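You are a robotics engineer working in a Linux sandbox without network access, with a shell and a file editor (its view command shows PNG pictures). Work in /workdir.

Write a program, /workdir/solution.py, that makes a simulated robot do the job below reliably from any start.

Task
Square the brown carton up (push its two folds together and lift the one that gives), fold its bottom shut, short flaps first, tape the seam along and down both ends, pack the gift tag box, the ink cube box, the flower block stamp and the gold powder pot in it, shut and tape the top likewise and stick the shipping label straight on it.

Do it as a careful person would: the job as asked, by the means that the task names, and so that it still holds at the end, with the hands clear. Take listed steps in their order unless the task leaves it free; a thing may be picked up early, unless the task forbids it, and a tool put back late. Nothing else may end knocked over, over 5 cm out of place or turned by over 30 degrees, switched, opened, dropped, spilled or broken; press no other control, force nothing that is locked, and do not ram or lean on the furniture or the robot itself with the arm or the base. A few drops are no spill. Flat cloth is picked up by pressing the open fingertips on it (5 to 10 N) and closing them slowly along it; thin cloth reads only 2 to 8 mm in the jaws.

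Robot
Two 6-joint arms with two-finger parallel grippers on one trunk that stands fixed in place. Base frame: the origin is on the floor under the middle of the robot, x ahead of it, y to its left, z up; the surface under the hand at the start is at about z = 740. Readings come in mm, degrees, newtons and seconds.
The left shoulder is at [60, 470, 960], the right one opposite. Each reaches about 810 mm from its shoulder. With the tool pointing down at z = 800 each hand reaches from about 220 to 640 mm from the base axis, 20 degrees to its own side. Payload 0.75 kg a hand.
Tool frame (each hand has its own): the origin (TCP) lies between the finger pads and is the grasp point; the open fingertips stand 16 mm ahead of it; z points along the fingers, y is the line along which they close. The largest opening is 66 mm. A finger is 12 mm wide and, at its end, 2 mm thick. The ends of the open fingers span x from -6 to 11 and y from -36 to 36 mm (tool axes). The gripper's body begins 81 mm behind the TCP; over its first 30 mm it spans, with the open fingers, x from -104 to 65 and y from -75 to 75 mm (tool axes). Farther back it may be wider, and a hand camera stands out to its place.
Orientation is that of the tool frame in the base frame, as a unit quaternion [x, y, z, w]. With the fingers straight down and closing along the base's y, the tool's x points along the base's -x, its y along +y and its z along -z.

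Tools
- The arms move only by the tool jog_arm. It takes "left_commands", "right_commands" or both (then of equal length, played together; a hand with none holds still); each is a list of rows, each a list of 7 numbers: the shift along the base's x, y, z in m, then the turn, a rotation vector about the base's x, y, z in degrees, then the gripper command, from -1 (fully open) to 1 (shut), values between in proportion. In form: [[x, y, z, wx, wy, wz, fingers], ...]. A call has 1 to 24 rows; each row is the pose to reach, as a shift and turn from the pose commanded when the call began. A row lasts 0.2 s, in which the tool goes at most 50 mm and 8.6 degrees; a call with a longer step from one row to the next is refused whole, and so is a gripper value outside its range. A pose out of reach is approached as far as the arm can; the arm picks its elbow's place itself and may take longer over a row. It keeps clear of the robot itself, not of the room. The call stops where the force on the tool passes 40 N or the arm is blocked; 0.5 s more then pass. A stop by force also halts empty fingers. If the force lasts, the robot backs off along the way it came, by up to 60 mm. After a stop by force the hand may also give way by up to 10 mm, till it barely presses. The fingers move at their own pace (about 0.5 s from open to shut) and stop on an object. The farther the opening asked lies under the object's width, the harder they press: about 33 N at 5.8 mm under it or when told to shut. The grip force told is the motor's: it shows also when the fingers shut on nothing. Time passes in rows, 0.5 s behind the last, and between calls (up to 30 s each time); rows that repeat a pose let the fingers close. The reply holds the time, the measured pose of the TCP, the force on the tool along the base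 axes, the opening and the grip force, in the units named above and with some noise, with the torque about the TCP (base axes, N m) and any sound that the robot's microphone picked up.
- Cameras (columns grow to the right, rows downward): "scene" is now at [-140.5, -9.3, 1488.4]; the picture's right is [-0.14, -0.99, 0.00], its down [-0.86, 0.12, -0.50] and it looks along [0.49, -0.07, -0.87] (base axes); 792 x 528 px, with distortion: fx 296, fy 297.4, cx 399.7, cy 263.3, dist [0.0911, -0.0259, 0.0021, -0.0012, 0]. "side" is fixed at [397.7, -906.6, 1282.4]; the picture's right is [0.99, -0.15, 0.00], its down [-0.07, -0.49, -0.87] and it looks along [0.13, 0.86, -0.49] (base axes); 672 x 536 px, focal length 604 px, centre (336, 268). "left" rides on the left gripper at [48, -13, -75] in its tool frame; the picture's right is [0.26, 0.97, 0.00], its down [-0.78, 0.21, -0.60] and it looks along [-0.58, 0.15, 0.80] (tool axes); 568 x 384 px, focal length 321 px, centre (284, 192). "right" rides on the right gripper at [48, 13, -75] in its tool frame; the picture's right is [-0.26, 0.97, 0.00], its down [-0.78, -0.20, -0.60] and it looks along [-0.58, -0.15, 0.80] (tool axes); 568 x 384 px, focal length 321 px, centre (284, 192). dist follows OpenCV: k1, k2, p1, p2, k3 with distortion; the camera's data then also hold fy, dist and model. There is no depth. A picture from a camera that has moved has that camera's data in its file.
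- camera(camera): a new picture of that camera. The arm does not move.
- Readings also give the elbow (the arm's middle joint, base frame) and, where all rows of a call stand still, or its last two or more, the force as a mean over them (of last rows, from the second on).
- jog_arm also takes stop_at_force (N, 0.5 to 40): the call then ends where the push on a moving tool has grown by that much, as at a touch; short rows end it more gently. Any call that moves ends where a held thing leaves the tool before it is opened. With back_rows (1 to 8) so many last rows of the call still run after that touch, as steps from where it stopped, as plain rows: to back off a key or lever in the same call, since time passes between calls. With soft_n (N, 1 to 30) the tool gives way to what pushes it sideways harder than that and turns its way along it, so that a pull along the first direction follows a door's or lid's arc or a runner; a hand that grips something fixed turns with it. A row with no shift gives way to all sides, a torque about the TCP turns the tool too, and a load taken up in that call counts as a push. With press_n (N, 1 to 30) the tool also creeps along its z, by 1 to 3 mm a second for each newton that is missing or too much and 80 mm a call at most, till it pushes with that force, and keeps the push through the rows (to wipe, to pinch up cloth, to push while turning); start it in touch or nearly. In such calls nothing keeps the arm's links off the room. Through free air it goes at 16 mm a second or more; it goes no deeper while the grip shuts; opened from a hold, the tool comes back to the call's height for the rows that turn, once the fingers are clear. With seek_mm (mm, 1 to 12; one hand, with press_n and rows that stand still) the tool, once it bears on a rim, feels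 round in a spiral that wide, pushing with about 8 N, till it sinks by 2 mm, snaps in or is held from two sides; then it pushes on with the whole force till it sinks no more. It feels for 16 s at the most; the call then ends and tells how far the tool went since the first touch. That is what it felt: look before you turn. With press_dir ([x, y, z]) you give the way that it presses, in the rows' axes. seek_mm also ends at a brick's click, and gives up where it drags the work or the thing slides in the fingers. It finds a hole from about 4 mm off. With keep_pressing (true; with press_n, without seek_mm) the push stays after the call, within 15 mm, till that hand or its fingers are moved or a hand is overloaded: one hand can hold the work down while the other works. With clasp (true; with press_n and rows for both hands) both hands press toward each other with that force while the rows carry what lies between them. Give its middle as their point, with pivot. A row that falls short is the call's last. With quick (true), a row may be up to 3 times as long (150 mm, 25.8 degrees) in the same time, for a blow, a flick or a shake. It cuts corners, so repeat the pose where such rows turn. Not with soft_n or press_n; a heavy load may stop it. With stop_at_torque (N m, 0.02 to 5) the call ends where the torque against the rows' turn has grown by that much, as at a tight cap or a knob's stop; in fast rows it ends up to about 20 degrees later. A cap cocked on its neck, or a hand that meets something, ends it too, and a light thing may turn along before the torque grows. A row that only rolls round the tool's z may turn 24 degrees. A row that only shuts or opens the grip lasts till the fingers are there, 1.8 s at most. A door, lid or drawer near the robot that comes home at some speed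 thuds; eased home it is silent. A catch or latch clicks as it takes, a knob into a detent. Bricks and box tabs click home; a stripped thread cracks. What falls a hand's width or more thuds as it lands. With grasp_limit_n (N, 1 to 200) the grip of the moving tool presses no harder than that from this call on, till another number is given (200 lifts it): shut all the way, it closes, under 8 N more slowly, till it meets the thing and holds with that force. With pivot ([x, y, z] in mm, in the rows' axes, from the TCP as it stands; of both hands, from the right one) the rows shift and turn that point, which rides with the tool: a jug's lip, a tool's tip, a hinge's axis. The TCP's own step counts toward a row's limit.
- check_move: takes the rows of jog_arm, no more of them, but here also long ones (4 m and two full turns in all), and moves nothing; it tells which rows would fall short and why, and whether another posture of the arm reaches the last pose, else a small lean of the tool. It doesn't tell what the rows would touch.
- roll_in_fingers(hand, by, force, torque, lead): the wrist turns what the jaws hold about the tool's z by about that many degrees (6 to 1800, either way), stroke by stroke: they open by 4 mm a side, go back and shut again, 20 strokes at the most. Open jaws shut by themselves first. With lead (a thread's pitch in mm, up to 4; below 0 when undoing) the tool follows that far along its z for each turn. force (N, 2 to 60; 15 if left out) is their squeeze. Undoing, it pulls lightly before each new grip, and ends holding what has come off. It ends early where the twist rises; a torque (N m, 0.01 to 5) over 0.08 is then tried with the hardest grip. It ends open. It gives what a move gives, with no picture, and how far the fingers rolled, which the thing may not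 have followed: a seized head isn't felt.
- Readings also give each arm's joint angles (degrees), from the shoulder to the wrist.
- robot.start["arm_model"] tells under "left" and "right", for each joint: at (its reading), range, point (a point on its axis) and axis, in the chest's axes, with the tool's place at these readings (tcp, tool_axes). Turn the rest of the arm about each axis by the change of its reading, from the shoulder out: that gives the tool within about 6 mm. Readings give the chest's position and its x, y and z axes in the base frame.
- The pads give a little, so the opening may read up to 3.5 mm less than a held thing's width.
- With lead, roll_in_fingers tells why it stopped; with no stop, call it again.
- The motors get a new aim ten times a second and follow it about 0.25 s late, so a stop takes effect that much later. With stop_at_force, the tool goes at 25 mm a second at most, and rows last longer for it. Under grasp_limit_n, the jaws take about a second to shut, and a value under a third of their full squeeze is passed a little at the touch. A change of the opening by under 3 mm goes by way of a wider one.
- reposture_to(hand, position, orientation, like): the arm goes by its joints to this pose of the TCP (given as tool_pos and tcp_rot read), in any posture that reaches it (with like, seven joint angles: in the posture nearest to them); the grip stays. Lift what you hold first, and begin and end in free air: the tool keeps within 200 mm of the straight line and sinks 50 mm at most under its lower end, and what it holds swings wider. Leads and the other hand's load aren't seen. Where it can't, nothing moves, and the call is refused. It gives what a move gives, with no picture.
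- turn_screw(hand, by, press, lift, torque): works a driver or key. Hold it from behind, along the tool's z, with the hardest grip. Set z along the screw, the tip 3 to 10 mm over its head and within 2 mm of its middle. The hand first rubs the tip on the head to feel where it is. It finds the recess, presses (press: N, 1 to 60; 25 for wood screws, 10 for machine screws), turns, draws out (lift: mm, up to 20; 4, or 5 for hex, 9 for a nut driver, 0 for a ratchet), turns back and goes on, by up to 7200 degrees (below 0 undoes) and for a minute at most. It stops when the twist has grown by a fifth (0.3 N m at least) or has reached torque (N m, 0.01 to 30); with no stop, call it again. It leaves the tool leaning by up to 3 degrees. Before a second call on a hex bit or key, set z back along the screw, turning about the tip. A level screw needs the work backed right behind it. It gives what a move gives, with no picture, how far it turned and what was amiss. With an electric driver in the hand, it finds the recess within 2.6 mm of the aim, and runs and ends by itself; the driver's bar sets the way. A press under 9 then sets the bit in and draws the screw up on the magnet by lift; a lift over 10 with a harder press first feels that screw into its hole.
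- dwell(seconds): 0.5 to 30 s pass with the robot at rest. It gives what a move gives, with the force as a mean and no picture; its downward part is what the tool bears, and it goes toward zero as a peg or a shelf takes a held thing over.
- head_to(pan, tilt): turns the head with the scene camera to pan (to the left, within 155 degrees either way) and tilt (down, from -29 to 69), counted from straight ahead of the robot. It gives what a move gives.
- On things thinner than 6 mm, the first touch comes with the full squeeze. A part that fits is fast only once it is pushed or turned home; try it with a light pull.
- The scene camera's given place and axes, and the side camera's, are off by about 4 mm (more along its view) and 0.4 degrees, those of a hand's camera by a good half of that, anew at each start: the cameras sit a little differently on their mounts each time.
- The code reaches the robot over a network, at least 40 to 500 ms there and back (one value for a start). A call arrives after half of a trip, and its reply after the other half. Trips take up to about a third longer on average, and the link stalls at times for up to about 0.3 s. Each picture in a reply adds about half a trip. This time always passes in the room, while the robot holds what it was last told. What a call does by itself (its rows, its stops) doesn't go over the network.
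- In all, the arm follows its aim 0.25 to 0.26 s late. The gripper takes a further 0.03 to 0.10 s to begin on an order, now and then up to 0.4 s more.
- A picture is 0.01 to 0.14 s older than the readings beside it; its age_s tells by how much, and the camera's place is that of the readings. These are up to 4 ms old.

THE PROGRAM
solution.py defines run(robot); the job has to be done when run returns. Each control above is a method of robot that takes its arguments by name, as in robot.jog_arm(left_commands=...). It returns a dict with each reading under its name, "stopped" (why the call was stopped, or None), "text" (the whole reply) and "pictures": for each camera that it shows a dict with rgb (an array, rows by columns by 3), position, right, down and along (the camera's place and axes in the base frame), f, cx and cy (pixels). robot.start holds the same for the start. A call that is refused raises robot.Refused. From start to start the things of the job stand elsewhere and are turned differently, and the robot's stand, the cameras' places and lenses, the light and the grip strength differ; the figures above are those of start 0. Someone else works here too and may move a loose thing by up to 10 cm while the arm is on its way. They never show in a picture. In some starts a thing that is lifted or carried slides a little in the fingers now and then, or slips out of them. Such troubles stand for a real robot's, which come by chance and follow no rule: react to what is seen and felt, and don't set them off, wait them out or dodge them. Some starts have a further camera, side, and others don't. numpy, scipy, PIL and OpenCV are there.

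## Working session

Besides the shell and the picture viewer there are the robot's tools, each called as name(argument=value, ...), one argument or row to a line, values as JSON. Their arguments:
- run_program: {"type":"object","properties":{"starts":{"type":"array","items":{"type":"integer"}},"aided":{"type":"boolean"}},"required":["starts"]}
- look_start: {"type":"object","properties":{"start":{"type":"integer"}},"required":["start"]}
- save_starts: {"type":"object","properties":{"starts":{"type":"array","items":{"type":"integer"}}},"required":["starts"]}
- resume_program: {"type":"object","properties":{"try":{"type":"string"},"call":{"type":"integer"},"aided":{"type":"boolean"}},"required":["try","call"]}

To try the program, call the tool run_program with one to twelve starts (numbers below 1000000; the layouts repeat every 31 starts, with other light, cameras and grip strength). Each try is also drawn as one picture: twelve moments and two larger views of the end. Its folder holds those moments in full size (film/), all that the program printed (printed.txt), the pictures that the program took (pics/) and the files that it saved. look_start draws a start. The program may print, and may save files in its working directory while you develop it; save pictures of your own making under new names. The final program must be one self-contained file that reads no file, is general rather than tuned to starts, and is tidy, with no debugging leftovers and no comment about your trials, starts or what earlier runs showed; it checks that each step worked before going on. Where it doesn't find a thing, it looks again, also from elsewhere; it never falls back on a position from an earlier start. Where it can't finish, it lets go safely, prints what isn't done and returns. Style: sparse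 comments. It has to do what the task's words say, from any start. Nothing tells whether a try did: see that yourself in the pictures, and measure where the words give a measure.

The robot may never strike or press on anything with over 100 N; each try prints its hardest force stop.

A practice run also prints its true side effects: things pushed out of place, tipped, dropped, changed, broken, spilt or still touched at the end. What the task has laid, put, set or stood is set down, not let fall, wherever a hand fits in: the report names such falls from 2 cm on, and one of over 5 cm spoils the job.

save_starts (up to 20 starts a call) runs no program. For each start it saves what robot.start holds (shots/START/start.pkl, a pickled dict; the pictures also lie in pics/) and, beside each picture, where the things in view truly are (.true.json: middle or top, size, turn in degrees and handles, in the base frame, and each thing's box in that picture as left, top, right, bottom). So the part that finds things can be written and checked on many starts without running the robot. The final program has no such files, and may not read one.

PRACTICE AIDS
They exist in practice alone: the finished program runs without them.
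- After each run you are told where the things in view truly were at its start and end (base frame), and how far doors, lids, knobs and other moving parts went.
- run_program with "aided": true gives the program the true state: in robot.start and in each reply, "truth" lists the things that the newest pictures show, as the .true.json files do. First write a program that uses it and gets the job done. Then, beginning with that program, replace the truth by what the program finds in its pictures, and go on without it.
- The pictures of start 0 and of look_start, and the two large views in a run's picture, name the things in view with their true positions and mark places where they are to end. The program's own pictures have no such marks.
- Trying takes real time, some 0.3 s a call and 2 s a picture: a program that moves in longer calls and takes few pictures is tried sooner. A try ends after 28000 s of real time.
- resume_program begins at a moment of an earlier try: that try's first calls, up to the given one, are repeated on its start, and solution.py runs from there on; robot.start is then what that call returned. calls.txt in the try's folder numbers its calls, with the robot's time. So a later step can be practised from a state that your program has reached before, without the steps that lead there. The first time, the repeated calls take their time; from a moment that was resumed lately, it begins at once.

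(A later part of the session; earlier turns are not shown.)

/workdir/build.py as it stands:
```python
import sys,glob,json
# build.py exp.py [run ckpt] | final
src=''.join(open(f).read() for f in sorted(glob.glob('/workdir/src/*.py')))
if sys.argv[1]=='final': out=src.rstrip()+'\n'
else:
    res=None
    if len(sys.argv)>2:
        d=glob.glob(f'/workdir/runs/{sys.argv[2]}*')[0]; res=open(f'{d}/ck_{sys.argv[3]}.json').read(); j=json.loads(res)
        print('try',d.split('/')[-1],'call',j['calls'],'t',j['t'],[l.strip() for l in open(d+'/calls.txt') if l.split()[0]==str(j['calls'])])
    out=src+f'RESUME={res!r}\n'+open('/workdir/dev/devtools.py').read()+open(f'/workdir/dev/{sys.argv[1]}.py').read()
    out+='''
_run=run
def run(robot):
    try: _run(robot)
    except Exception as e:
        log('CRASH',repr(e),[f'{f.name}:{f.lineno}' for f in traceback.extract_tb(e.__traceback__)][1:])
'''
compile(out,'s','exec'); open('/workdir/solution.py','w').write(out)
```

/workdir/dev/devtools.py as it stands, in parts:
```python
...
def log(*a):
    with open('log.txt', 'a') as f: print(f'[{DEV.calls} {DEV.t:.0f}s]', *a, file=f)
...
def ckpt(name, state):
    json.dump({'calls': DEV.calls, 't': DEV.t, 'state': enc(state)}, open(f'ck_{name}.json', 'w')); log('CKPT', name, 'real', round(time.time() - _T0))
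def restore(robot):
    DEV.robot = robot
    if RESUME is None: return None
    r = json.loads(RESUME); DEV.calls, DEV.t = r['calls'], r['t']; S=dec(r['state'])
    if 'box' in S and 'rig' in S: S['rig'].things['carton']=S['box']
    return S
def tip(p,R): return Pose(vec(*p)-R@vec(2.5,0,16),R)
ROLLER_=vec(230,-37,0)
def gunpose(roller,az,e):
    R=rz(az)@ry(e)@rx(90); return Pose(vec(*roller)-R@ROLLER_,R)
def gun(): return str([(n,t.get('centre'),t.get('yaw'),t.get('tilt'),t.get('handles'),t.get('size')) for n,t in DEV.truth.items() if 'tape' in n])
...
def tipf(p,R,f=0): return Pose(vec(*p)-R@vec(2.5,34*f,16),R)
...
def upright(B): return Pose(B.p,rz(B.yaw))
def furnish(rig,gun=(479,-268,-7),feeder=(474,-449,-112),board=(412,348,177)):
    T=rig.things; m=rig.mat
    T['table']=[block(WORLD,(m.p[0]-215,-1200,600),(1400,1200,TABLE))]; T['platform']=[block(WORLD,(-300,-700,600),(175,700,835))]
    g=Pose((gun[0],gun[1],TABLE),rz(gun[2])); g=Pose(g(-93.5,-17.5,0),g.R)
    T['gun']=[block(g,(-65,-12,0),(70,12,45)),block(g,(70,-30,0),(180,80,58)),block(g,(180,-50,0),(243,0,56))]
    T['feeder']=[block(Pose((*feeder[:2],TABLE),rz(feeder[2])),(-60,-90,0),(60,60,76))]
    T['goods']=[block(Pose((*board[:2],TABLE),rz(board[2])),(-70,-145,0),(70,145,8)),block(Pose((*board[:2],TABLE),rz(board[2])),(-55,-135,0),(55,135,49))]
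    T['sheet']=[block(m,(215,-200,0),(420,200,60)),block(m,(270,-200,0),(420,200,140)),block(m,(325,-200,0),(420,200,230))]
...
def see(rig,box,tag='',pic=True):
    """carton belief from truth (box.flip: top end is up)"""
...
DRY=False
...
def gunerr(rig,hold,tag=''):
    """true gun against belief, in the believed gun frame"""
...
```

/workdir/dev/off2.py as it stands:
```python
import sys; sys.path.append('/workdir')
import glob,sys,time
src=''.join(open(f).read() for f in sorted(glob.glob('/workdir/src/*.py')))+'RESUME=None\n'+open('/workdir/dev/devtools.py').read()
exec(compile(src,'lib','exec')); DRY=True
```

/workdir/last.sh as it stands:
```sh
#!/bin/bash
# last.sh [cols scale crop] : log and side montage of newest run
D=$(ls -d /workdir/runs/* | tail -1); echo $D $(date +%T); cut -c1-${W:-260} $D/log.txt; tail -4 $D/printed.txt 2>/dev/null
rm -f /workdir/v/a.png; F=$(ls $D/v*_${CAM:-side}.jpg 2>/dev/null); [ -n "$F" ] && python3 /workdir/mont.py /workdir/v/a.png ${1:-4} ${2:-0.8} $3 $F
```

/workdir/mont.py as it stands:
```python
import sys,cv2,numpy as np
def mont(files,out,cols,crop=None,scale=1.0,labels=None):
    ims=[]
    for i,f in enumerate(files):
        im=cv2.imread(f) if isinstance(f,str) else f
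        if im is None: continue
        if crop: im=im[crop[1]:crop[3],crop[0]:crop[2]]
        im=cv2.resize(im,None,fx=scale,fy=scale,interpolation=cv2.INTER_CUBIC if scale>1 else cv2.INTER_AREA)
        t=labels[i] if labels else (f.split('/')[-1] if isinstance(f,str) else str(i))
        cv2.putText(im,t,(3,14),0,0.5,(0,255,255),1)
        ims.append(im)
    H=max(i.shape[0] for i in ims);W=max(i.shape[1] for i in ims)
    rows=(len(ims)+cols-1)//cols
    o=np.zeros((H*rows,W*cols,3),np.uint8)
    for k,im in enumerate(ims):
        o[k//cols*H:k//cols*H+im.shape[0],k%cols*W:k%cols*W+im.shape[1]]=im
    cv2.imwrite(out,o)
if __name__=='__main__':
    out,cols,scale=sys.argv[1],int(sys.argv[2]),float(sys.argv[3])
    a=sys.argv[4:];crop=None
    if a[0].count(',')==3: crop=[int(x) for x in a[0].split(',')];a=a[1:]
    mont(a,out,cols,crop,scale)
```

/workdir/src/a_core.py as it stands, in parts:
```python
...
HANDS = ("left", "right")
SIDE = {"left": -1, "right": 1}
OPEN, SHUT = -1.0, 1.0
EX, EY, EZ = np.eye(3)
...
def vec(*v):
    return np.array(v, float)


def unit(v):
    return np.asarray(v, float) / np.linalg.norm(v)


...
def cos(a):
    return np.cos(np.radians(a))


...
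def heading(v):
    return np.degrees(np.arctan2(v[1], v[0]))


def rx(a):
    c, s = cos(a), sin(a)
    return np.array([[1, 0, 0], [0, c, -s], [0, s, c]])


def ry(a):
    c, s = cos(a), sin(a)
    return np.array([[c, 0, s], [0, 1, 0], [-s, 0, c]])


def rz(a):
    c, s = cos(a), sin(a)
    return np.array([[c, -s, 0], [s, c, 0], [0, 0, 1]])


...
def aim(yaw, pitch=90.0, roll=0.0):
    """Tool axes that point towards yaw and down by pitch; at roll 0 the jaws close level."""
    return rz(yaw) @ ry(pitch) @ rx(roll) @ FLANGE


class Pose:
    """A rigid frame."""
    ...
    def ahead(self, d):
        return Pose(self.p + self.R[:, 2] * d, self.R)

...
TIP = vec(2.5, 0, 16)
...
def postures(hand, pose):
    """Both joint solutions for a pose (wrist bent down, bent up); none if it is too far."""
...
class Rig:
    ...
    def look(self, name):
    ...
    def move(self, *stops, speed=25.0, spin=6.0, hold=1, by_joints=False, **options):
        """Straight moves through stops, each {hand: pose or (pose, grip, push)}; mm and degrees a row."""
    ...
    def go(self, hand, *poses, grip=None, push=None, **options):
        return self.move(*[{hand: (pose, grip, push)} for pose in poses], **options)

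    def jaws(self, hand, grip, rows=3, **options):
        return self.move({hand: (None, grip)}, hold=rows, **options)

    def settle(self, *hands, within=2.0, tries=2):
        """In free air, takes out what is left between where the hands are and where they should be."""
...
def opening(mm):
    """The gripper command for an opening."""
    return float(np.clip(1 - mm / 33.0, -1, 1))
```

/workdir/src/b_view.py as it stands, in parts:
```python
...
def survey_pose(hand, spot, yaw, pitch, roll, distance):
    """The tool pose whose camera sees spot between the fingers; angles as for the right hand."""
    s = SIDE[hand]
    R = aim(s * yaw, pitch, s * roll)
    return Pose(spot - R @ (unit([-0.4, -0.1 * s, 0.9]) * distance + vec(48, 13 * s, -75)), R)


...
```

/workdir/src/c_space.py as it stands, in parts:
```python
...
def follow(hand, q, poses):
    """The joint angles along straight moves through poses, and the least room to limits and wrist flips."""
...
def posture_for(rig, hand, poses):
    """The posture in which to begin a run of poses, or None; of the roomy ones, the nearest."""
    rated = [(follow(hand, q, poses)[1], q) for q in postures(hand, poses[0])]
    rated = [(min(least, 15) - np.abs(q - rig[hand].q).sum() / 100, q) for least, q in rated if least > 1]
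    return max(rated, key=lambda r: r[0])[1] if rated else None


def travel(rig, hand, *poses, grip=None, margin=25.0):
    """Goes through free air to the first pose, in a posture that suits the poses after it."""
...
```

resume_program(
  try="048_start1",
  call=239,
  aided=true,
)

```text
start 1: the program ran to its end; ended at 396 s after 28 calls; force stops 0; side effects: wc carton back bottom is still touched; wc gun is still touched; picture: runs/049_start1/film.png
truly, at the start (base frame, mm): brown carton middle [486.0, 75.0, 742.0], turned -84.0 degrees; gift tag box middle [414.0, 386.0, 763.0], turned 177.0 degrees; brown carton inside top [446.0, 71.0, 818.0], turned -84.0 degrees; ink cube box middle [417.0, 456.0, 761.0], turned 177.0 degrees; flower block stamp middle [410.0, 312.0, 761.0], turned 177.0 degrees; gold powder pot middle [407.0, 240.0, 768.0], turned 177.0 degrees; shipping label middle [450.0, -440.0, 815.0], turned -112.0 degrees; brown carton back bottom flap middle [417.0, -82.0, 751.0], turned to 0.0 degrees (shut 90.0, open 0.0); brown carton right bottom flap middle [424.0, -112.0, 744.0], turned to -0.0 degrees (shut 90.0, open 0.0); brown carton front bottom flap middle [402.0, 67.0, 742.0], turned to 0.0 degrees (shut 90.0, open 0.0); brown carton left bottom flap middle [403.0, 97.0, 748.0], turned to 0.0 degrees (shut 90.0, open 0.0); brown carton back wall middle [500.0, -74.0, 751.0], turned to 178.0 degrees (shut 90.0, open 0.0); brown carton right wall middle [503.0, -104.0, 744.0], turned to 2.0 degrees (shut 90.0, open 0.0); brown carton left wall middle [483.0, 105.0, 748.0], turned to 2.0 degrees (shut 90.0, open 0.0); brown carton back top flap middle [584.0, -66.0, 751.0], turned to 0.0 degrees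 (shut 90.0, open 0.0); order board middle [412.0, 348.0, 744.0], turned 177.0 degrees
truly, at the end (base frame, mm): brown carton middle [381.0, -174.0, 861.0], turned -35.0 degrees; gift tag box middle [414.0, 386.0, 763.0], turned 177.0 degrees; brown carton inside top [425.0, -112.0, 901.0], turned -35.0 degrees; ink cube box middle [417.0, 456.0, 761.0], turned 177.0 degrees; flower block stamp middle [410.0, 312.0, 761.0], turned 177.0 degrees; gold powder pot middle [407.0, 240.0, 768.0], turned 177.0 degrees; shipping label middle [450.0, -440.0, 815.0], turned -112.0 degrees; brown carton back bottom flap middle [453.0, -84.0, 907.0], turned to 90.3 degrees (shut 90.0, open 0.0); brown carton back wall middle [475.0, -53.0, 861.0], turned to 92.6 degrees (shut 90.0, open 0.0); teal tape gun middle [283.0, -12.0, 1001.0], turned -37.0 degrees; brown carton right bottom flap middle [485.0, -152.0, 903.0], turned to 90.0 degrees (shut 90.0, open 0.0); brown carton front bottom flap middle [403.0, -143.0, 907.0], turned to 90.3 degrees (shut 90.0, open 0.0); brown carton left wall middle [341.0, -52.0, 861.0], turned to 87.4 degrees (shut 90.0, open 0.0); brown carton right wall middle [515.0, -176.0, 861.0], turned to 87.4 degrees (shut 90.0, open 0.0); brown carton back top flap middle [475.0, -53.0, 778.0], turned to 0.0 degrees (shut 90.0, open 0.0); brown carton left top flap middle [341.0, -52.0, 781.0], turned to 0.0 degrees (shut 90.0, open 0.0)
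truly, parts that move: brown carton back bottom flap turns from 90 (shut) to 0 (open) degrees: 0 at the start, 0 to 90.3 on the way, 90.3 at the end; brown carton right bottom flap turns from 90 (shut) to 0 (open) degrees: -0 at the start, -0 to 90 on the way, 90 at the end; brown carton front bottom flap turns from 90 (shut) to 0 (open) degrees: 0 at the start, 0 to 90.3 on the way, 90.3 at the end; brown carton left bottom flap turns from 90 (shut) to 0 (open) degrees: 0 at the start, 0 to 90 on the way, 90 at the end; brown carton back wall turns from 90 (shut) to 0 (open) degrees: 178 at the start, 92.6 to 178 on the way, 92.6 at the end; brown carton right wall turns from 90 (shut) to 0 (open) degrees: 2 at the start, 2 to 87.5 on the way, 87.4 at the end; brown carton left wall turns from 90 (shut) to 0 (open) degrees: 2 at the start, 2 to 87.5 on the way, 87.4 at the end; brown carton back top flap turns from 90 (shut) to 0 (open) degrees: 0 at the start, -0.2 to 0 on the way, 0 at the end
```

```bash
cd /workdir && ./last.sh 4 1.0 60,100,480,440
```

```text
/workdir/runs/049_start1 19:39:41
[240 351s]   text: heard: rip
[241 351s] edge roller [96.1  3.6  8.5] true [111.9   2.2   5.2] box [-1.1  0.7 -0. ] B[90 90 90 90 w 22.8 F [ 4.  1. -7.] [-0.  0. 22.]
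[242 353s]   text: heard: rip
[243 353s] over roller [94.8 -1.2  7.7] true [110.6  -3.    5.2] box [-1.1  0.7 -0. ] B[90 90 90 90 w 22.8 F [ 8. 10.  2.] [-0.  1. 22.]
[244 358s]   text: heard: rip, rip, rip
[245 358s] mid roller [-14.    3.3  14.8] true [-11.9  -2.1  13.3] box [-1.1  0.7 -0. ] B[90 90 90 90 w 21.7 F [2. 9. 5.] [-2.  1. 23.]
[247 360s] lifted roller [-15.3   3.1  15.6] true [-13.   -2.9  13.5] box [-1.7  1.5 -0. ] B[90 90 90 90 w 21.7 F [3. 7. 6.] [ -2.   4. -10.]
[252 370s] held roller [-17.    1.8  15.6] true [-16.1  -2.6  13.6] box [-1.7  1.5 -0. ] B[90 90 90 90 w 21.7 F [ 1.  3. -0.] [ 4. -3. 20.]
[253 370s] CKPT mid real 101
[254 376s]   text: heard: rip, rip, rip
[255 376s] end roller [-99.9   3.5  11. ] true [-98.3  -4.6  10.9] box [-1.7  1.5 -0. ] B[90 90 90 90 w 21.7 F [ 6. -8.  1.] [ 2. -0. 21.]
[257 382s] edge roller [-125.2   -2.9   -7.3] true [-127.6  -11.1   -9. ] box [-1.7  1.5 -0. ] B[90 90 90 90 w 21.7 F [ 6. -8. -5.] [ 1. -1. 21.]
[258 386s]   text: heard: rip
[259 386s] down roller [-119.1   -1.   -26.1] true [-127.1   -4.9  -33.4] box [-1.7  1.5 -0. ] B[90 90 90 90 w 22.0 F [-6.  1. -1.] [ 2. -1. 20.]
[260 388s]   text: heard: rip
[261 388s] down roller [-118.    -1.7  -56.6] true [-125.9   -4.   -65.1] box [-0.9  2.1 -0. ] B[90 90 90 90 w 22.4 F [-5. -0. -1.] [ 1. -1. 21.]
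[261 388s] CKPT low real 152
[262 391s]   text: heard: snap
[263 391s] 45 roller [-115.8   -1.1  -56.1] true [-127.6   -2.4  -63.2] box [-0.9  2.1 -0. ] B[90 90 90 90 w 22.4 F [-11.   8.  -6.] [ 0. -0. 22.]
[265 393s] 60 roller [-120.4    4.6  -43.8] true [-135.3   -1.2  -49.3] box [-0.9  2.1 -0. ] B[90 90 90 90 w 22.4 F [-13.   8.   0.] [ 1. -0. 20.]
[267 396s] off roller [-155.2    0.6  -51.3] true [-165.4   -3.4  -56.1] box [-0.9  2.1 -0. ] B[90 90 90 90 w 22.0 F [ 5. -8. -6.] [ 0. -0. 22.]
[267 396s] CKPT off real 174
```

View /workdir/v/a.png

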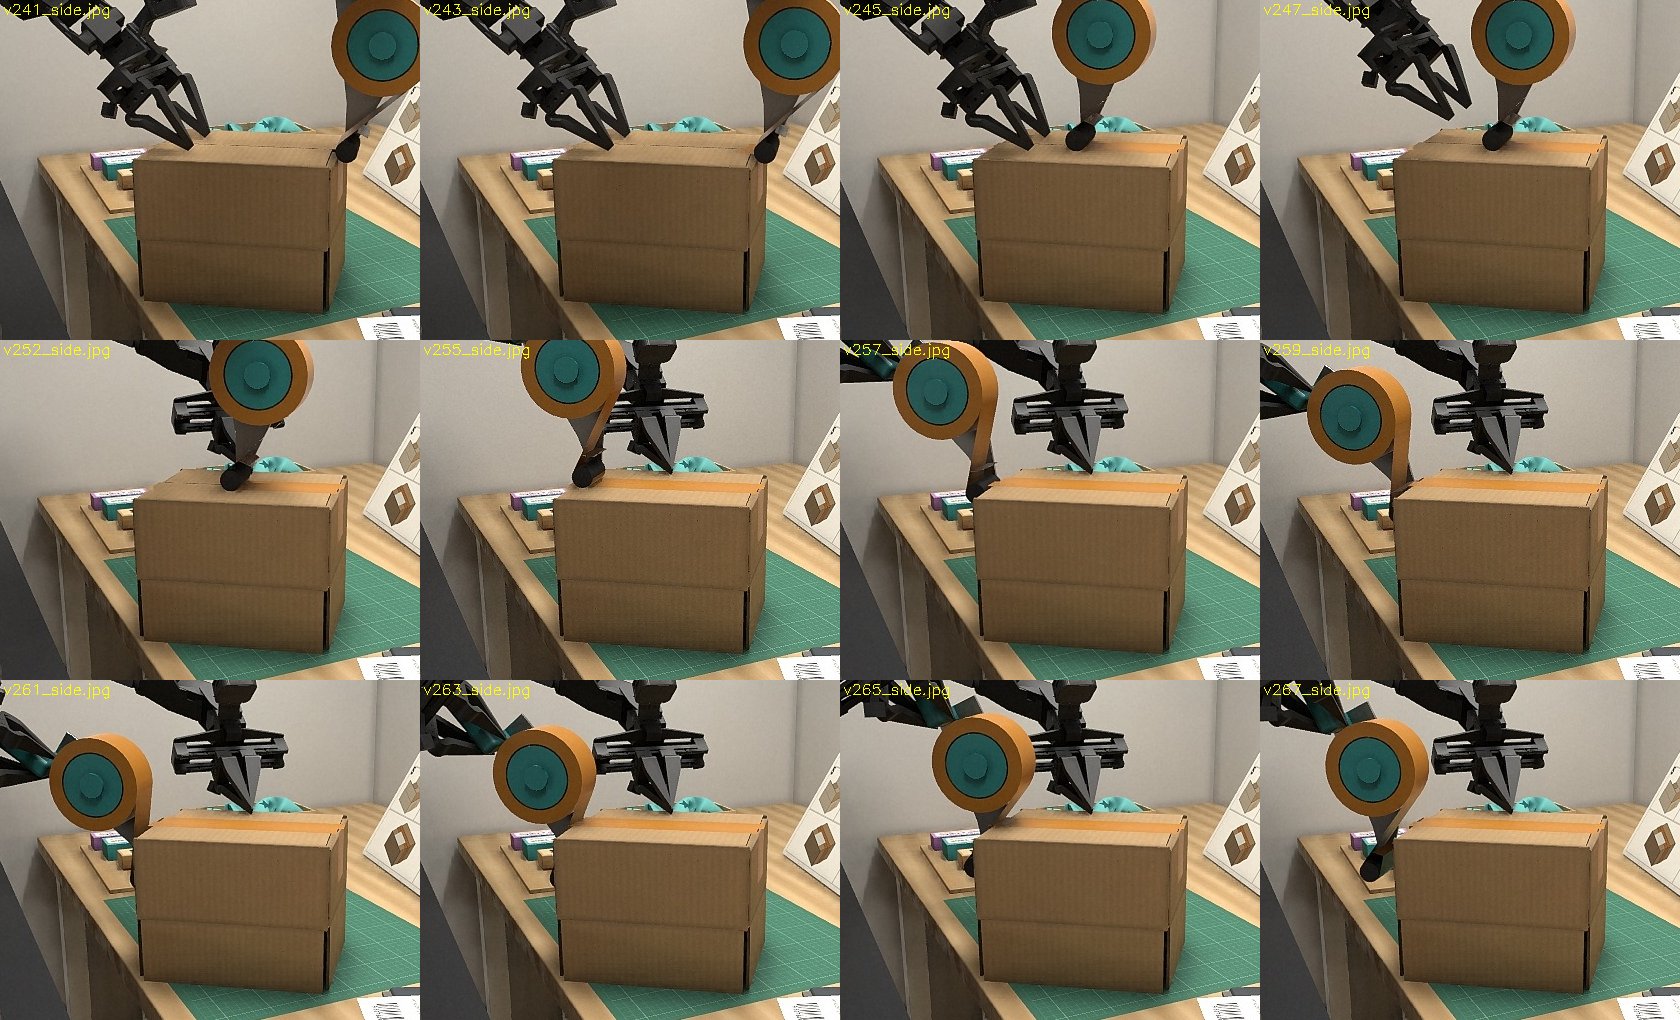

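```bash
cd /workdir && sed -i 's/^ROLLER_=vec(230,-37,0)/ROLLER_=vec(231,-32,0)/' dev/devtools.py && cat > dev/f23.py <<'E'
def run(robot):
    S=restore(robot); rig=S['rig']; L=rig['left']; R=rig['right']; box=S['box']; hold=S['hold']
    U=upright(box.pose); T=lambda s,z,e: gunpose(U(s,0,49.5+z),U.yaw,e)@hold; u=U.R[:,0]
    rig.go('right',T(-155,40,60)); rig.go('left',L.target+EZ*50)
    travel(rig,'right',gunpose((480,-340,900),-20,60)@hold); 
    travel(rig,'left',survey_pose('left',U(-108,0,20),50,35,0,220),grip=OPEN); rig.look('left'); see(rig,box)
    ckpt('seen',S)
    U=upright(box.pose); H=lambda y,z: U@tipf((0,y,z),aim(0,55,0))
    travel(rig,'left',H(-100,85),H(-100,15),H(-84,15),H(80,15),grip=SHUT); rig.go('left',H(-100,15),speed=12); see(rig,box)
    rig.go('left',H(-40,15),speed=10); see(rig,box); rig.go('left',H(60,15),speed=12); see(rig,box)
    rig.go('left',H(35,15),H(35,100)); see(rig,box)
    ckpt('back',S)
E
python3 build.py f23 049 off; python3 dev/dry.py
```

```text
try 049_start1 call 267 t 395.6 ['267 395.9 s camera']
  run:1064 r:room 40 q4 4 step 7
  run:1065 l:room 29 q4 4 step 7
CKPT seen
CRASH Failed('the left arm does not reach [ 361. -191.  961.]') ['run:1068', 'travel:829']
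dry ok 0.1 s
```

```bash
cd /workdir && cat > dev/f23.py <<'E'
def run(robot):
    S=restore(robot); rig=S['rig']; L=rig['left']; R=rig['right']; box=S['box']; hold=S['hold']
    U=upright(box.pose); T=lambda s,z,e: gunpose(U(s,0,49.5+z),U.yaw,e)@hold; u=U.R[:,0]
    rig.go('right',T(-155,40,60)); rig.go('left',L.target+EZ*50)
    travel(rig,'right',gunpose((480,-340,900),-20,60)@hold); 
    travel(rig,'left',survey_pose('left',U(-108,0,20),50,35,0,220),grip=OPEN); rig.look('left'); see(rig,box)
    ckpt('seen',S)
    U=upright(box.pose); D=lambda y,z: U@tipf((0,y,z),aim(-35,40,0))
    travel(rig,'left',D(-45,80),D(-45,50),D(30,50),grip=SHUT); rig.go('left',D(-45,51),push=-EZ*8,speed=8); see(rig,box)
    rig.go('left',D(-5,51),push=-EZ*8+U.R[:,1]*3,speed=8); see(rig,box); rig.go('left',L.target+EZ*30)
    U=upright(box.pose); H=lambda y,z: U@tipf((-5,y,z),aim(-25,45,0))
    rig.go('left',H(-115,65),H(-115,20),speed=12); see(rig,box)
    rig.go('left',H(-50,20),speed=10); see(rig,box); rig.go('left',H(30,20),speed=12); see(rig,box)
    rig.go('left',H(10,20),H(10,100)); see(rig,box)
    ckpt('back',S)
E
python3 build.py f23 049 off; python3 dev/dry.py
```

```text
try 049_start1 call 267 t 395.6 ['267 395.9 s camera']
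  run:1064 r:room 40 q4 4 step 7
  run:1065 l:room 29 q4 4 step 7
CKPT seen
  run:1068 l:room 26 q4 4 step 7
  run:1071 l:carton 0
  run:1072 l:carton -0
  run:1072 l:carton 0
  run:1073 l:carton 0
CKPT back
dry ok 0.3 s
```

```bash
cd /workdir && sed -i 's/aim(-25,45,0)/aim(-27,48,0)/; s/H(-115,65),H(-115,20)/H(-108,62),H(-108,29)/; s/H(-50,20)/H(-50,29)/; s/H(30,20)/H(30,29)/; s/H(10,20)/H(10,29)/' dev/f23.py && python3 build.py f23 049 off; python3 dev/dry.py
```

```text
try 049_start1 call 267 t 395.6 ['267 395.9 s camera']
  run:1064 r:room 40 q4 4 step 7
  run:1065 l:room 29 q4 4 step 7
CKPT seen
  run:1068 l:room 26 q4 4 step 7
  run:1071 l:carton 11
  run:1072 l:carton 12
  run:1072 l:carton 12
CKPT back
dry ok 0.3 s
```

resume_program(
  try="049_start1",
  call=267,
  aided=true,
)

```text
start 1: the program ran to its end; ended at 441 s after 29 calls; force stops 0; side effects: wc gun is still touched; picture: runs/050_start1/film.png
truly, at the start (base frame, mm): brown carton middle [486.0, 75.0, 742.0], turned -84.0 degrees; gift tag box middle [414.0, 386.0, 763.0], turned 177.0 degrees; brown carton inside top [446.0, 71.0, 818.0], turned -84.0 degrees; ink cube box middle [417.0, 456.0, 761.0], turned 177.0 degrees; flower block stamp middle [410.0, 312.0, 761.0], turned 177.0 degrees; gold powder pot middle [407.0, 240.0, 768.0], turned 177.0 degrees; shipping label middle [450.0, -440.0, 815.0], turned -112.0 degrees; brown carton back bottom flap middle [417.0, -82.0, 751.0], turned to 0.0 degrees (shut 90.0, open 0.0); brown carton right bottom flap middle [424.0, -112.0, 744.0], turned to -0.0 degrees (shut 90.0, open 0.0); brown carton front bottom flap middle [402.0, 67.0, 742.0], turned to 0.0 degrees (shut 90.0, open 0.0); brown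 carton left bottom flap middle [403.0, 97.0, 748.0], turned to 0.0 degrees (shut 90.0, open 0.0); brown carton back wall middle [500.0, -74.0, 751.0], turned to 178.0 degrees (shut 90.0, open 0.0); brown carton right wall middle [503.0, -104.0, 744.0], turned to 2.0 degrees (shut 90.0, open 0.0); brown carton left wall middle [483.0, 105.0, 748.0], turned to 2.0 degrees (shut 90.0, open 0.0); brown carton back top flap middle [584.0, -66.0, 751.0], turned to 0.0 degrees (shut 90.0, open 0.0); order board middle [412.0, 348.0, 744.0], turned 177.0 degrees
truly, at the end (base frame, mm): brown carton middle [455.0, -76.0, 861.0], turned -49.0 degrees; gift tag box middle [414.0, 386.0, 763.0], turned 177.0 degrees; brown carton inside top [513.0, -26.0, 901.0], turned -49.0 degrees; ink cube box middle [417.0, 456.0, 761.0], turned 177.0 degrees; flower block stamp middle [410.0, 312.0, 761.0], turned 177.0 degrees; gold powder pot middle [407.0, 240.0, 768.0], turned 177.0 degrees; shipping label middle [450.0, -440.0, 815.0], turned -112.0 degrees; teal tape gun middle [452.0, -338.0, 1036.0], turned -24.0 degrees; brown carton front bottom flap middle [484.0, -51.0, 907.0], turned to 90.2 degrees (shut 90.0, open 0.0); brown carton left bottom flap middle [468.0, 22.0, 903.0], turned to 89.9 degrees (shut 90.0, open 0.0); brown carton right bottom flap middle [561.0, -79.0, 903.0], turned to 89.9 degrees (shut 90.0, open 0.0); brown carton back bottom flap middle [546.0, -5.0, 907.0], turned to 90.2 degrees (shut 90.0, open 0.0); brown carton left wall middle [444.0, 52.0, 861.0], turned to 87.4 degrees (shut 90.0, open 0.0); brown carton right wall middle [585.0, -108.0, 861.0], turned to 87.4 degrees (shut 90.0, open 0.0); brown carton front top flap middle [455.0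, -76.0, 778.0], turned to 0.5 degrees (shut 90.0, open 0.0); brown carton back wall middle [575.0, 20.0, 861.0], turned to 92.6 degrees (shut 90.0, open 0.0)
truly, parts that move: brown carton back bottom flap turns from 90 (shut) to 0 (open) degrees: 0 at the start, 0 to 90.3 on the way, 90.2 at the end; brown carton right bottom flap turns from 90 (shut) to 0 (open) degrees: -0 at the start, -0 to 90 on the way, 89.9 at the end; brown carton front bottom flap turns from 90 (shut) to 0 (open) degrees: 0 at the start, 0 to 90.3 on the way, 90.2 at the end; brown carton left bottom flap turns from 90 (shut) to 0 (open) degrees: 0 at the start, 0 to 90 on the way, 89.9 at the end; brown carton back wall turns from 90 (shut) to 0 (open) degrees: 178 at the start, 92.6 to 178 on the way, 92.6 at the end; brown carton right wall turns from 90 (shut) to 0 (open) degrees: 2 at the start, 2 to 87.4 on the way, 87.4 at the end; brown carton left wall turns from 90 (shut) to 0 (open) degrees: 2 at the start, 2 to 87.4 on the way, 87.4 at the end; brown carton back top flap turns from 90 (shut) to 0 (open) degrees: 0 at the start, 0 to 0.3 on the way, 0.3 at the end
```

```bash
cd /workdir && ./last.sh 4 1.0 60,100,480,440; D=$(ls -d runs/* | tail -1); python3 mont.py v/b.png 2 1.3 $D/v*_left.jpg $(ls $D/v*_scene.jpg | head -1)
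```

```text
/workdir/runs/050_start1 19:45:38
[275 413s]  th87 B[90 90 90 90] T[0 ? ? ? box [ 427.7 -113.2  861.1] y-36 [0.0, -0.0, 1.0] | le[1.1 0.9 1. ] F[ 2 -8 -2] re[-1.2 -3.5 -6.8] F[ 7  2 -5]
[275 413s] CKPT seen real 161
[280 423s]  th87 B[90 90 90 90] T[? ? 2 ? box [ 427.7 -113.4  861.1] y-36 [0.0, 0.0, 1.0] | le[ 0.7 -0.2  2.6] F[ 2 -2 12] re[-2.4 -3.5 -6.5] F[ 5  1 -4]
[283 426s]  th87 B[90 90 90 90] T[? ? ? 0 box [ 428.3 -113.2  861.1] y-36 [-0.0, -0.0, 1.0] | le[6.4 4.1 2.2] F[ 7 -9  4] re[-2.6 -3.5 -6.3] F[ 4  1 -4]
[287 431s]  th87 B[90 90 90 90] T[0 ? 1 ? box [ 427.2 -113.1  861.1] y-36 [0.01, 0.0, 1.0] | le[-1.9  1.1  5.4] F[  7 -13   1] re[-2.6 -3.7 -6.1] F[ 4  1 -4]
[290 434s]  th87 B[90 90 90 90] T[0 ? 1 ? box [461.9 -79.6 861.1] y-41 [0.01, 0.0, 1.0] | le[-1.  -1.3  3. ] F[  9 -16   0] re[-2.9 -3.6 -5.7] F[ 4  1 -5]
[293 438s]  th87 B[90 90 90 90] T[? ? 0 ? box [514.4 -28.4 861.1] y-50 [0.01, 0.0, 1.0] | le[-1.4 -2.4  3.3] F[  8 -12  -1] re[-3.  -3.5 -5.4] F[ 4  2 -5]
[296 440s]  th87 B[90 90 90 90] T[? ? 0 ? box [514.4 -28.1 861.1] y-50 [0.0, 0.0, 1.0] | le[-0.2 -1.6  5.3] F[ 0  1 -6] re[-3.1 -3.5 -5.2] F[ 3  1 -5]
[296 440s] CKPT back real 228
```

View /workdir/v/b.png

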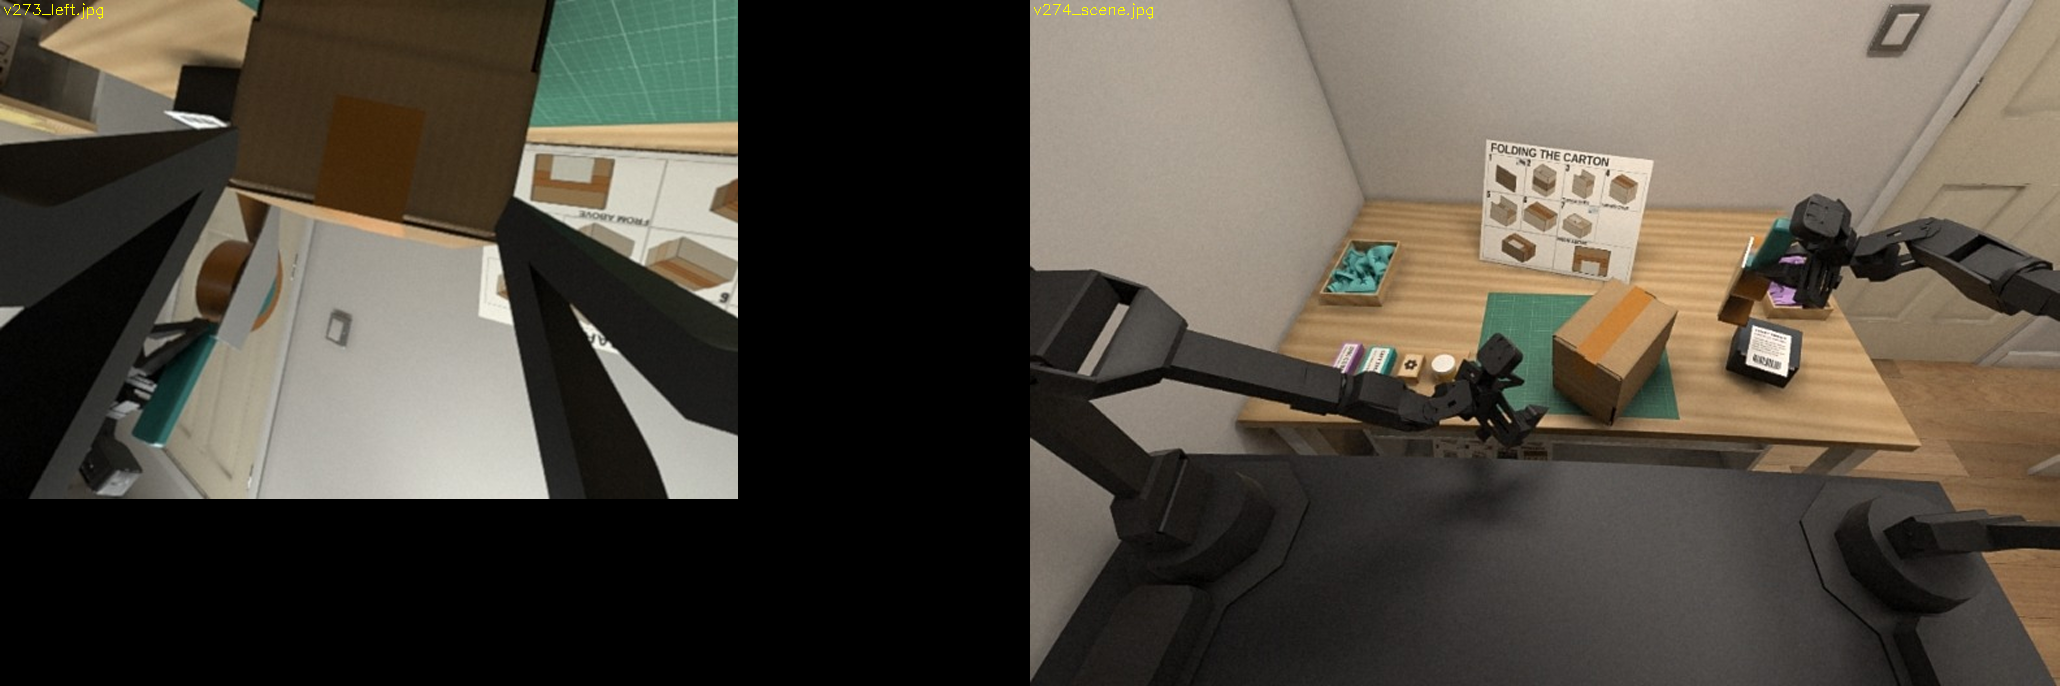

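```bash
cd /workdir && cat > dev/f24.py <<'E'
def run(robot):
    S=restore(robot); rig=S['rig']; L=rig['left']; R=rig['right']; box=S['box']; hold=S['hold']
    U=upright(box.pose); H=lambda y,z: U@tipf((22,y,z),aim(-22,45,0))
    travel(rig,'left',H(-100,66),H(-100,31),H(-5,31),grip=SHUT,margin=12); rig.go('left',H(-100,31),H(-5,31),speed=10); rig.go('left',H(-25,31),H(-25,90)); see(rig,box)
    if DRY: box.pose=U+U.R[:,1]*80
    G=Pose((479,-268,769),rz(-7)); G=Pose(G(-93.5,-17.5,0),G.R); P=G@hold
    travel(rig,'right',P+EZ*80,P); rig.go('right',P+EZ*15); rig.settle('right'); rig.go('right',P-EZ*2,speed=4); R.load=None; rig.go('right',P); gunerr(rig,hold,'down')
    rig.jaws('right',opening(44)); R.cargo=None; R.contact=TIP; rig.go('right',P.ahead(-70)); furnish(rig); see(rig,box); log(gun())
    ckpt('home',S)
    U=upright(box.pose)
    def hands(B,tilt,gap):
        out={}
        for h in HANDS:
            s=SIDE[h]; out[h]=B@tipf((0,-s*(78.5+gap),-16),aim(90*s,tilt,180))
        return out
    def stop(B,tilt,f): 
        P=hands(B,tilt,0); return {h:(P[h],None,B.R[:,1]*SIDE[h]*f) for h in HANDS}
    A=U(0,0,-16); A1=vec(430,10,910); A2=vec(430,10,805.5)
    at=lambda p,yaw,phi: Pose(p,rz(yaw)@ry(phi))@Pose((0,0,16),np.eye(3))
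    way=1
    path=[(at(A,U.yaw,0),30),(at(A+EZ*30,U.yaw,0),25),(at(A1,-10,0),15)]+[(at(A1,-10,way*p),15*cos(p)) for p in range(15,181,15)]+[(at(A2+EZ*25,-10,way*180),-28),(at(A2,-10,way*180),-32)]
    for h in HANDS:
        travel(rig,h,hands(U,30,35)[h],*[hands(B,t,0)[h] for B,t in path],grip=OPEN)
    rig.move(hands(U,30,8),speed=10); rig.settle(*HANDS); rig.move(stop(*path[0],11),speed=4); see(rig,box)
    ckpt('clasp',S)
    rig.move(*[stop(*p,11) for p in path[1:3]],speed=12); see(rig,box)
    rig.move(*[stop(*p,11) for p in path[3:9]],speed=12); see(rig,box)
    rig.move(*[stop(*p,11) for p in path[9:15]],speed=12); see(rig,box)
    rig.move(*[stop(*p,11) for p in path[15:]],speed=8); see(rig,box)
    rig.move(hands(path[-1][0],-32,35),speed=8); box.flip=ry(180); see(rig,box)
    ckpt('flipped',S)
E
python3 build.py f24 050 seen; python3 dev/dry.py
```

```text
try 050_start1 call 275 t 413.2 ['275 414.2 s camera']
CRASH Failed('the left arm does not reach [ 381. -199.  940.]') ['run:1063', 'travel:829']
dry ok 0.0 s
```

```bash
cd /workdir && sed -i 's/tipf((22,y,z),aim(-22,45,0))/tipf((5,y,z),aim(-28,45,0))/; s/H(-100,66),H(-100,31),H(-5,31),grip/H(-104,61),H(-104,31),H(-5,31),grip/; s/rig.go(.left.,H(-100,31),H(-5,31)/rig.go("left",H(-104,31),H(-5,31)/' dev/f24.py; python3 build.py f24 050 seen; python3 dev/dry.py
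```

```text
try 050_start1 call 275 t 413.2 ['275 414.2 s camera']
  run:1063 l:room 11 q4 4 step 7
  run:1063 l:carton 7
  run:1063 l:carton 8
  run:1066 r:room 43 q4 4 step 8
  run:1066 r:table -3
  run:1066 r:table -1
  run:1067 r:table -1
[]
CKPT home
CRASH Failed('the left arm does not reach [551.  55. 851.]') ['run:1082', 'travel:829']
dry ok 0.2 s
```

```bash
cd /workdir && python3 - <<'E'
s=open('dev/f24.py').read(); i=s.index("    U=upright(box.pose)\n    def hands")
s=s[:i]+'''    U=upright(box.pose); D=vec(108.5,-78.5,0); da=heading(D)
    def hands(B,tilt,gap):
        out={}
        for h in HANDS:
            s=SIDE[h]; d=-s*unit([1,-1,0]); out[h]=B@tipf(s*D+d*(33-gap)-EZ*16,aim(heading(d),tilt,180))
        return out
    def stop(B,tilt,f): 
        P=hands(B,tilt,0); return {h:(P[h],None,-B.R@unit(D)*SIDE[h]*f) for h in HANDS}
    A=U(0,0,-16); A1=vec(440,10,925); A2=vec(440,50,805.5)
    at=lambda p,yaw,phi: Pose(p,rz(yaw)@rx(phi)@rz(-da))@Pose((0,0,16),np.eye(3))
    y0=U.yaw+da
    for way in (1,-1):
        path=[(at(A,y0,0),30),(at(A+EZ*30,y0,0),25),(at(A1,-75,0),15)]+[(at(A1,-75,way*p),15*cos(p)) for p in range(15,181,15)]+[(at(A2+EZ*25,-90-da,way*180),-28),(at(A2,-90-da,way*180),-32)]
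        qs=[posture_for(rig,h,[hands(U,30,55)[h]]+[hands(B,t,0)[h] for B,t in path]) for h in HANDS]; log(way,qs)
        if all(q is not None for q in qs): break
    for h in HANDS:
        travel(rig,h,hands(U,30,55)[h],*[hands(B,t,0)[h] for B,t in path],grip=OPEN)
    rig.move(hands(U,30,12),speed=10); rig.settle(*HANDS); rig.move(stop(*path[0],11),speed=4); see(rig,box)
    ckpt('clasp',S)
    rig.move(*[stop(*p,11) for p in path[1:3]],speed=12); see(rig,box)
    rig.move(*[stop(*p,11) for p in path[3:9]],speed=12); see(rig,box)
    rig.move(*[stop(*p,11) for p in path[9:15]],speed=12); see(rig,box)
    rig.move(*[stop(*p,11) for p in path[15:]],speed=8); see(rig,box)
    rig.move(hands(path[-1][0],-32,55),speed=8); box.flip=ry(180); see(rig,box)
    ckpt('flipped',S)
'''
open('dev/f24.py','w').write(s)
E
python3 build.py f24 050 seen; python3 dev/dry.py
```

```text
try 050_start1 call 275 t 413.2 ['275 414.2 s camera']
  run:1063 l:room 11 q4 4 step 7
  run:1063 l:carton 7
  run:1063 l:carton 8
  run:1066 r:room 43 q4 4 step 8
  run:1066 r:table -3
  run:1066 r:table -1
  run:1067 r:table -1
[]
CKPT home
1 [None, None]
-1 [array([  28.2,   30.6,  111.6,  -81.3,  -44.4, -135.6]), None]
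  run:1085 l:room 28 q4 4 step 7
CRASH Failed('the right arm does not reach [ 522. -213.  851.]') ['run:1085', 'travel:829']
dry ok 0.5 s
```

```bash
cd /workdir && cat > dev/k4.py <<'E'
exec(open('/workdir/dev/off2.py').read())
D=vec(108.5,-78.5,0); da=heading(D)
def hand(B,h,tilt,gap,roll):
    s=SIDE[h]; d=-s*unit([1,-1,0]); return B@tipf(s*D+d*(33-gap)-EZ*16,aim(heading(d),tilt,roll))
at=lambda p,yaw,phi: Pose(p,rz(yaw)@rx(phi)@rz(-da))@Pose((0,0,16),np.eye(3))
for c,yaw in (((475,-48),-38),((420,-80),-33),((420,10),-40),((350,-70),-30)):
  U=Pose((*c,861),rz(yaw)); A=U(0,0,-16); y0=yaw+da
  for A1,ym in ((vec(440,10,925),-75),(vec(400,10,925),-90)):
    A2=vec(440,50,805.5); print(c,yaw,A1,ym)
    for way in (1,-1):
      path=[(at(A,y0,0),30),(at(A+EZ*30,y0,0),25),(at(A1,ym,0),15)]+[(at(A1,ym,way*p),15*cos(p)) for p in range(15,181,15)]+[(at(A2+EZ*25,-90-da,way*180),-28),(at(A2,-90-da,way*180),-32)]
      row=[]
      for h in HANDS:
        for roll in (0,180):
          P=[hand(U,h,30,55,roll)]+[hand(B,h,t,0,roll) for B,t in path]
          r=[follow(h,q,P) for q in postures(h,P[0])]
          row.append(f'{h[0]}{roll}:'+' '.join(f'{m:3.0f}/{len(t):2d}' for t,m in r))
      print('  ',way,' | '.join(row))
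E
python3 dev/k4.py
```

```text
(475, -48) -38 [440.  10. 925.] -75
   1 l0: -1/14  -1/39 | l180: -1/39  -1/14 | r0: -1/16  -1/40 | r180: -1/40  -1/16
   -1 l0: -1/42  -1/34 | l180: -1/34  21/45 | r0: -1/38  -1/27 | r180: -1/27  -1/38
(475, -48) -38 [400.  10. 925.] -90
   1 l0: -1/15  -1/39 | l180:-137/42  -1/15 | r0: -1/16  -1/45 | r180: -1/45  -1/16
   -1 l0: -1/41  -1/32 | l180: -1/32  16/44 | r0: -1/43  -1/31 | r180: -1/31  -1/43
(420, -80) -33 [440.  10. 925.] -75
   1 l0: -1/15  -1/40 | l180: -1/40  -1/15 | r0: -1/16  -1/40 | r180: -1/40  -1/16
   -1 l0: -1/43  -1/35 | l180: -1/35  21/46 | r0: -1/38  -1/27 | r180: -1/27  -1/38
(420, -80) -33 [400.  10. 925.] -90
   1 l0: -1/16  -1/40 | l180:-137/43  -1/16 | r0: -1/15  -1/44 | r180: -1/44  -1/15
   -1 l0: -1/42  -1/33 | l180: -1/33  16/45 | r0: -1/42  -1/30 | r180: -1/30  -1/42
(420, 10) -40 [440.  10. 925.] -75
   1 l0: -1/12  -1/37 | l180: -1/37  -1/12 | r0: -1/14  -1/38 | r180: -1/38  -1/14
   -1 l0: -1/40  -1/32 | l180: -1/32  21/43 | r0: -1/36  -1/25 | r180: -1/25  -1/36
(420, 10) -40 [400.  10. 925.] -90
   1 l0: -1/13  -1/37 | l180:-137/40  -1/13 | r0: -1/13  -1/42 | r180: -1/42  -1/13
   -1 l0: -1/39  -1/30 | l180: -1/30  16/42 | r0: -1/40  -1/28 | r180: -1/28  -1/40
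(350, -70) -30 [440.  10. 925.] -75
   1 l0: -1/17  -1/42 | l180: -1/42  -1/17 | r0: -1/17  -1/41 | r180: -1/41  -1/17
   -1 l0: -1/45  -1/37 | l180: -1/37  12/48 | r0: -1/39  -1/28 | r180: -1/28  -1/39
(350, -70) -30 [400.  10. 925.] -90
   1 l0: -1/18  -1/42 | l180:-137/45  -1/18 | r0: -1/14  -1/43 | r180: -1/43  -1/14
   -1 l0: -1/44  -1/35 | l180: -1/35  12/47 | r0: -1/41  -1/29 | r180: -1/29  -1/41
```

```bash
cd /workdir && cat >> dev/k4.py <<'E'
print()
U=Pose((440,-40,861),rz(-36)); A=U(0,0,-16); y0=-36+da; A1=vec(420,10,925); A2=vec(440,50,805.5); ym=-80
for way in (1,-1):
  path=[(at(A,y0,0),30),(at(A1,ym,0),15)]+[(at(A1,ym,way*p),15*cos(p)) for p in range(45,181,45)]+[(at(A2+EZ*25,-90-da,way*180),-28),(at(A2,-90-da,way*180),-32)]
  for h in HANDS:
    print(way,h)
    for B,t in path: print('  ',*[np.round(q) for q in postures(h,hand(B,h,t,0,0))])
E
python3 dev/k4.py | tail -38
```

```text
   -1 l0: -1/44  -1/35 | l180: -1/35  12/47 | r0: -1/41  -1/29 | r180: -1/29  -1/41

1 left
   [  36.   30.  111.  105.   39. -136.] [ 36.  30. 111. -75. -39.  44.]
   [  25.   23.  116.  100.   62. -139.] [ 25.  23. 116. -80. -62.  41.]
   [ 28.  21. 124. 115.  57. 167.] [ 28.  21. 124. -65. -57. -13.]
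   [ 26.  25. 123. 117.  64. 119.] [ 26.  25. 123. -63. -64. -61.]
   [ 26.  23. 121. 111.  59.  80.] [  26.   23.  121.  -69.  -59. -100.]
   [ 30.  19. 127. 126.  51.  29.] [  30.   19.  127.  -54.  -51. -151.]
   [  46.   23.  137. -178.   42.   -1.] [ 46.  23. 137.   2. -42. 179.]
   [  46.   26.  135. -178.   39.   -1.] [ 46.  26. 135.   2. -39. 179.]
1 right
   [  19.   41.   89.   71.   64. -123.] [  19.   41.   89. -109.  -64.   57.]
   [  24.   31.  102.   95.   63. -131.] [ 24.  31. 102. -85. -63.  49.]
   [ 24.  34. 108. 113.  72. 170.] [ 24.  34. 108. -67. -72. -10.]
   [ 22.  45.  95. 105.  89. 128.] [ 22.  45.  95. -75. -89. -52.]
   [22. 47. 82. 88. 91. 95.] [ 22.  47.  82. -92. -91. -85.]
   [22. 39. 87. 80. 79. 55.] [  22.   39.   87. -100.  -79. -125.]
  
  
-1 left
   [  36.   30.  111.  105.   39. -136.] [ 36.  30. 111. -75. -39.  44.]
   [  25.   23.  116.  100.   62. -139.] [ 25.  23. 116. -80. -62.  41.]
   [  22.   33.  112.  105.   79. -102.] [ 22.  33. 112. -75. -79.  78.]
   [ 26.  35. 121. 127.  85. -71.] [ 26.  35. 121. -53. -85. 109.]
   [ 32.  26. 130. 143.  69. -30.] [ 32.  26. 130. -37. -69. 150.]
   [ 30.  19. 127. 126.  51.  29.] [  30.   19.  127.  -54.  -51. -151.]
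   [  46.   23.  137. -178.   42.   -1.] [ 46.  23. 137.   2. -42. 179.]
   [  46.   26.  135. -178.   39.   -1.] [ 46.  26. 135.   2. -39. 179.]
-1 right
   [  19.   41.   89.   71.   64. -123.] [  19.   41.   89. -109.  -64.   57.]
   [  24.   31.  102.   95.   63. -131.] [ 24.  31. 102. -85. -63.  49.]
   [ 23.  37.  93.  86.  73. -81.] [ 23.  37.  93. -94. -73.  99.]
   [ 22.  38.  95.  92.  75. -42.] [ 22.  38.  95. -88. -75. 138.]
   [23. 35. 97. 89. 70.  4.] [  23.   35.   97.  -91.  -70. -176.]
   [22. 39. 87. 80. 79. 55.] [  22.   39.   87. -100.  -79. -125.]
  
  
```

```bash
cd /workdir && sed -i 's/-90-da,way\*180/-68,way*180/g; s/A1=vec(440,10,925); A2=vec(440,50,805.5)/A1=vec(430,10,925); A2=vec(430,30,805.5)/' dev/f24.py; python3 build.py f24 050 seen; python3 dev/dry.py
```

```text
try 050_start1 call 275 t 413.2 ['275 414.2 s camera']
  run:1063 l:room 11 q4 4 step 7
  run:1063 l:carton 7
  run:1063 l:carton 8
  run:1066 r:room 43 q4 4 step 8
  run:1066 r:table -3
  run:1066 r:table -1
  run:1067 r:table -1
[]
CKPT home
1 [array([ 28.2,  30.6, 111.6,  98.7,  44.4,  44.4]), array([10. , 45.1, 81.4, 65.7, 71.8, 57.8])]
CKPT clasp
  run:1089 r:carton 4
  run:1090 r:carton -15
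  run:1091 r:carton -25
  run:1092 r:carton -18; r:gun 8; l:room 5 q4 38 step 2
CKPT flipped
dry ok 0.7 s
```

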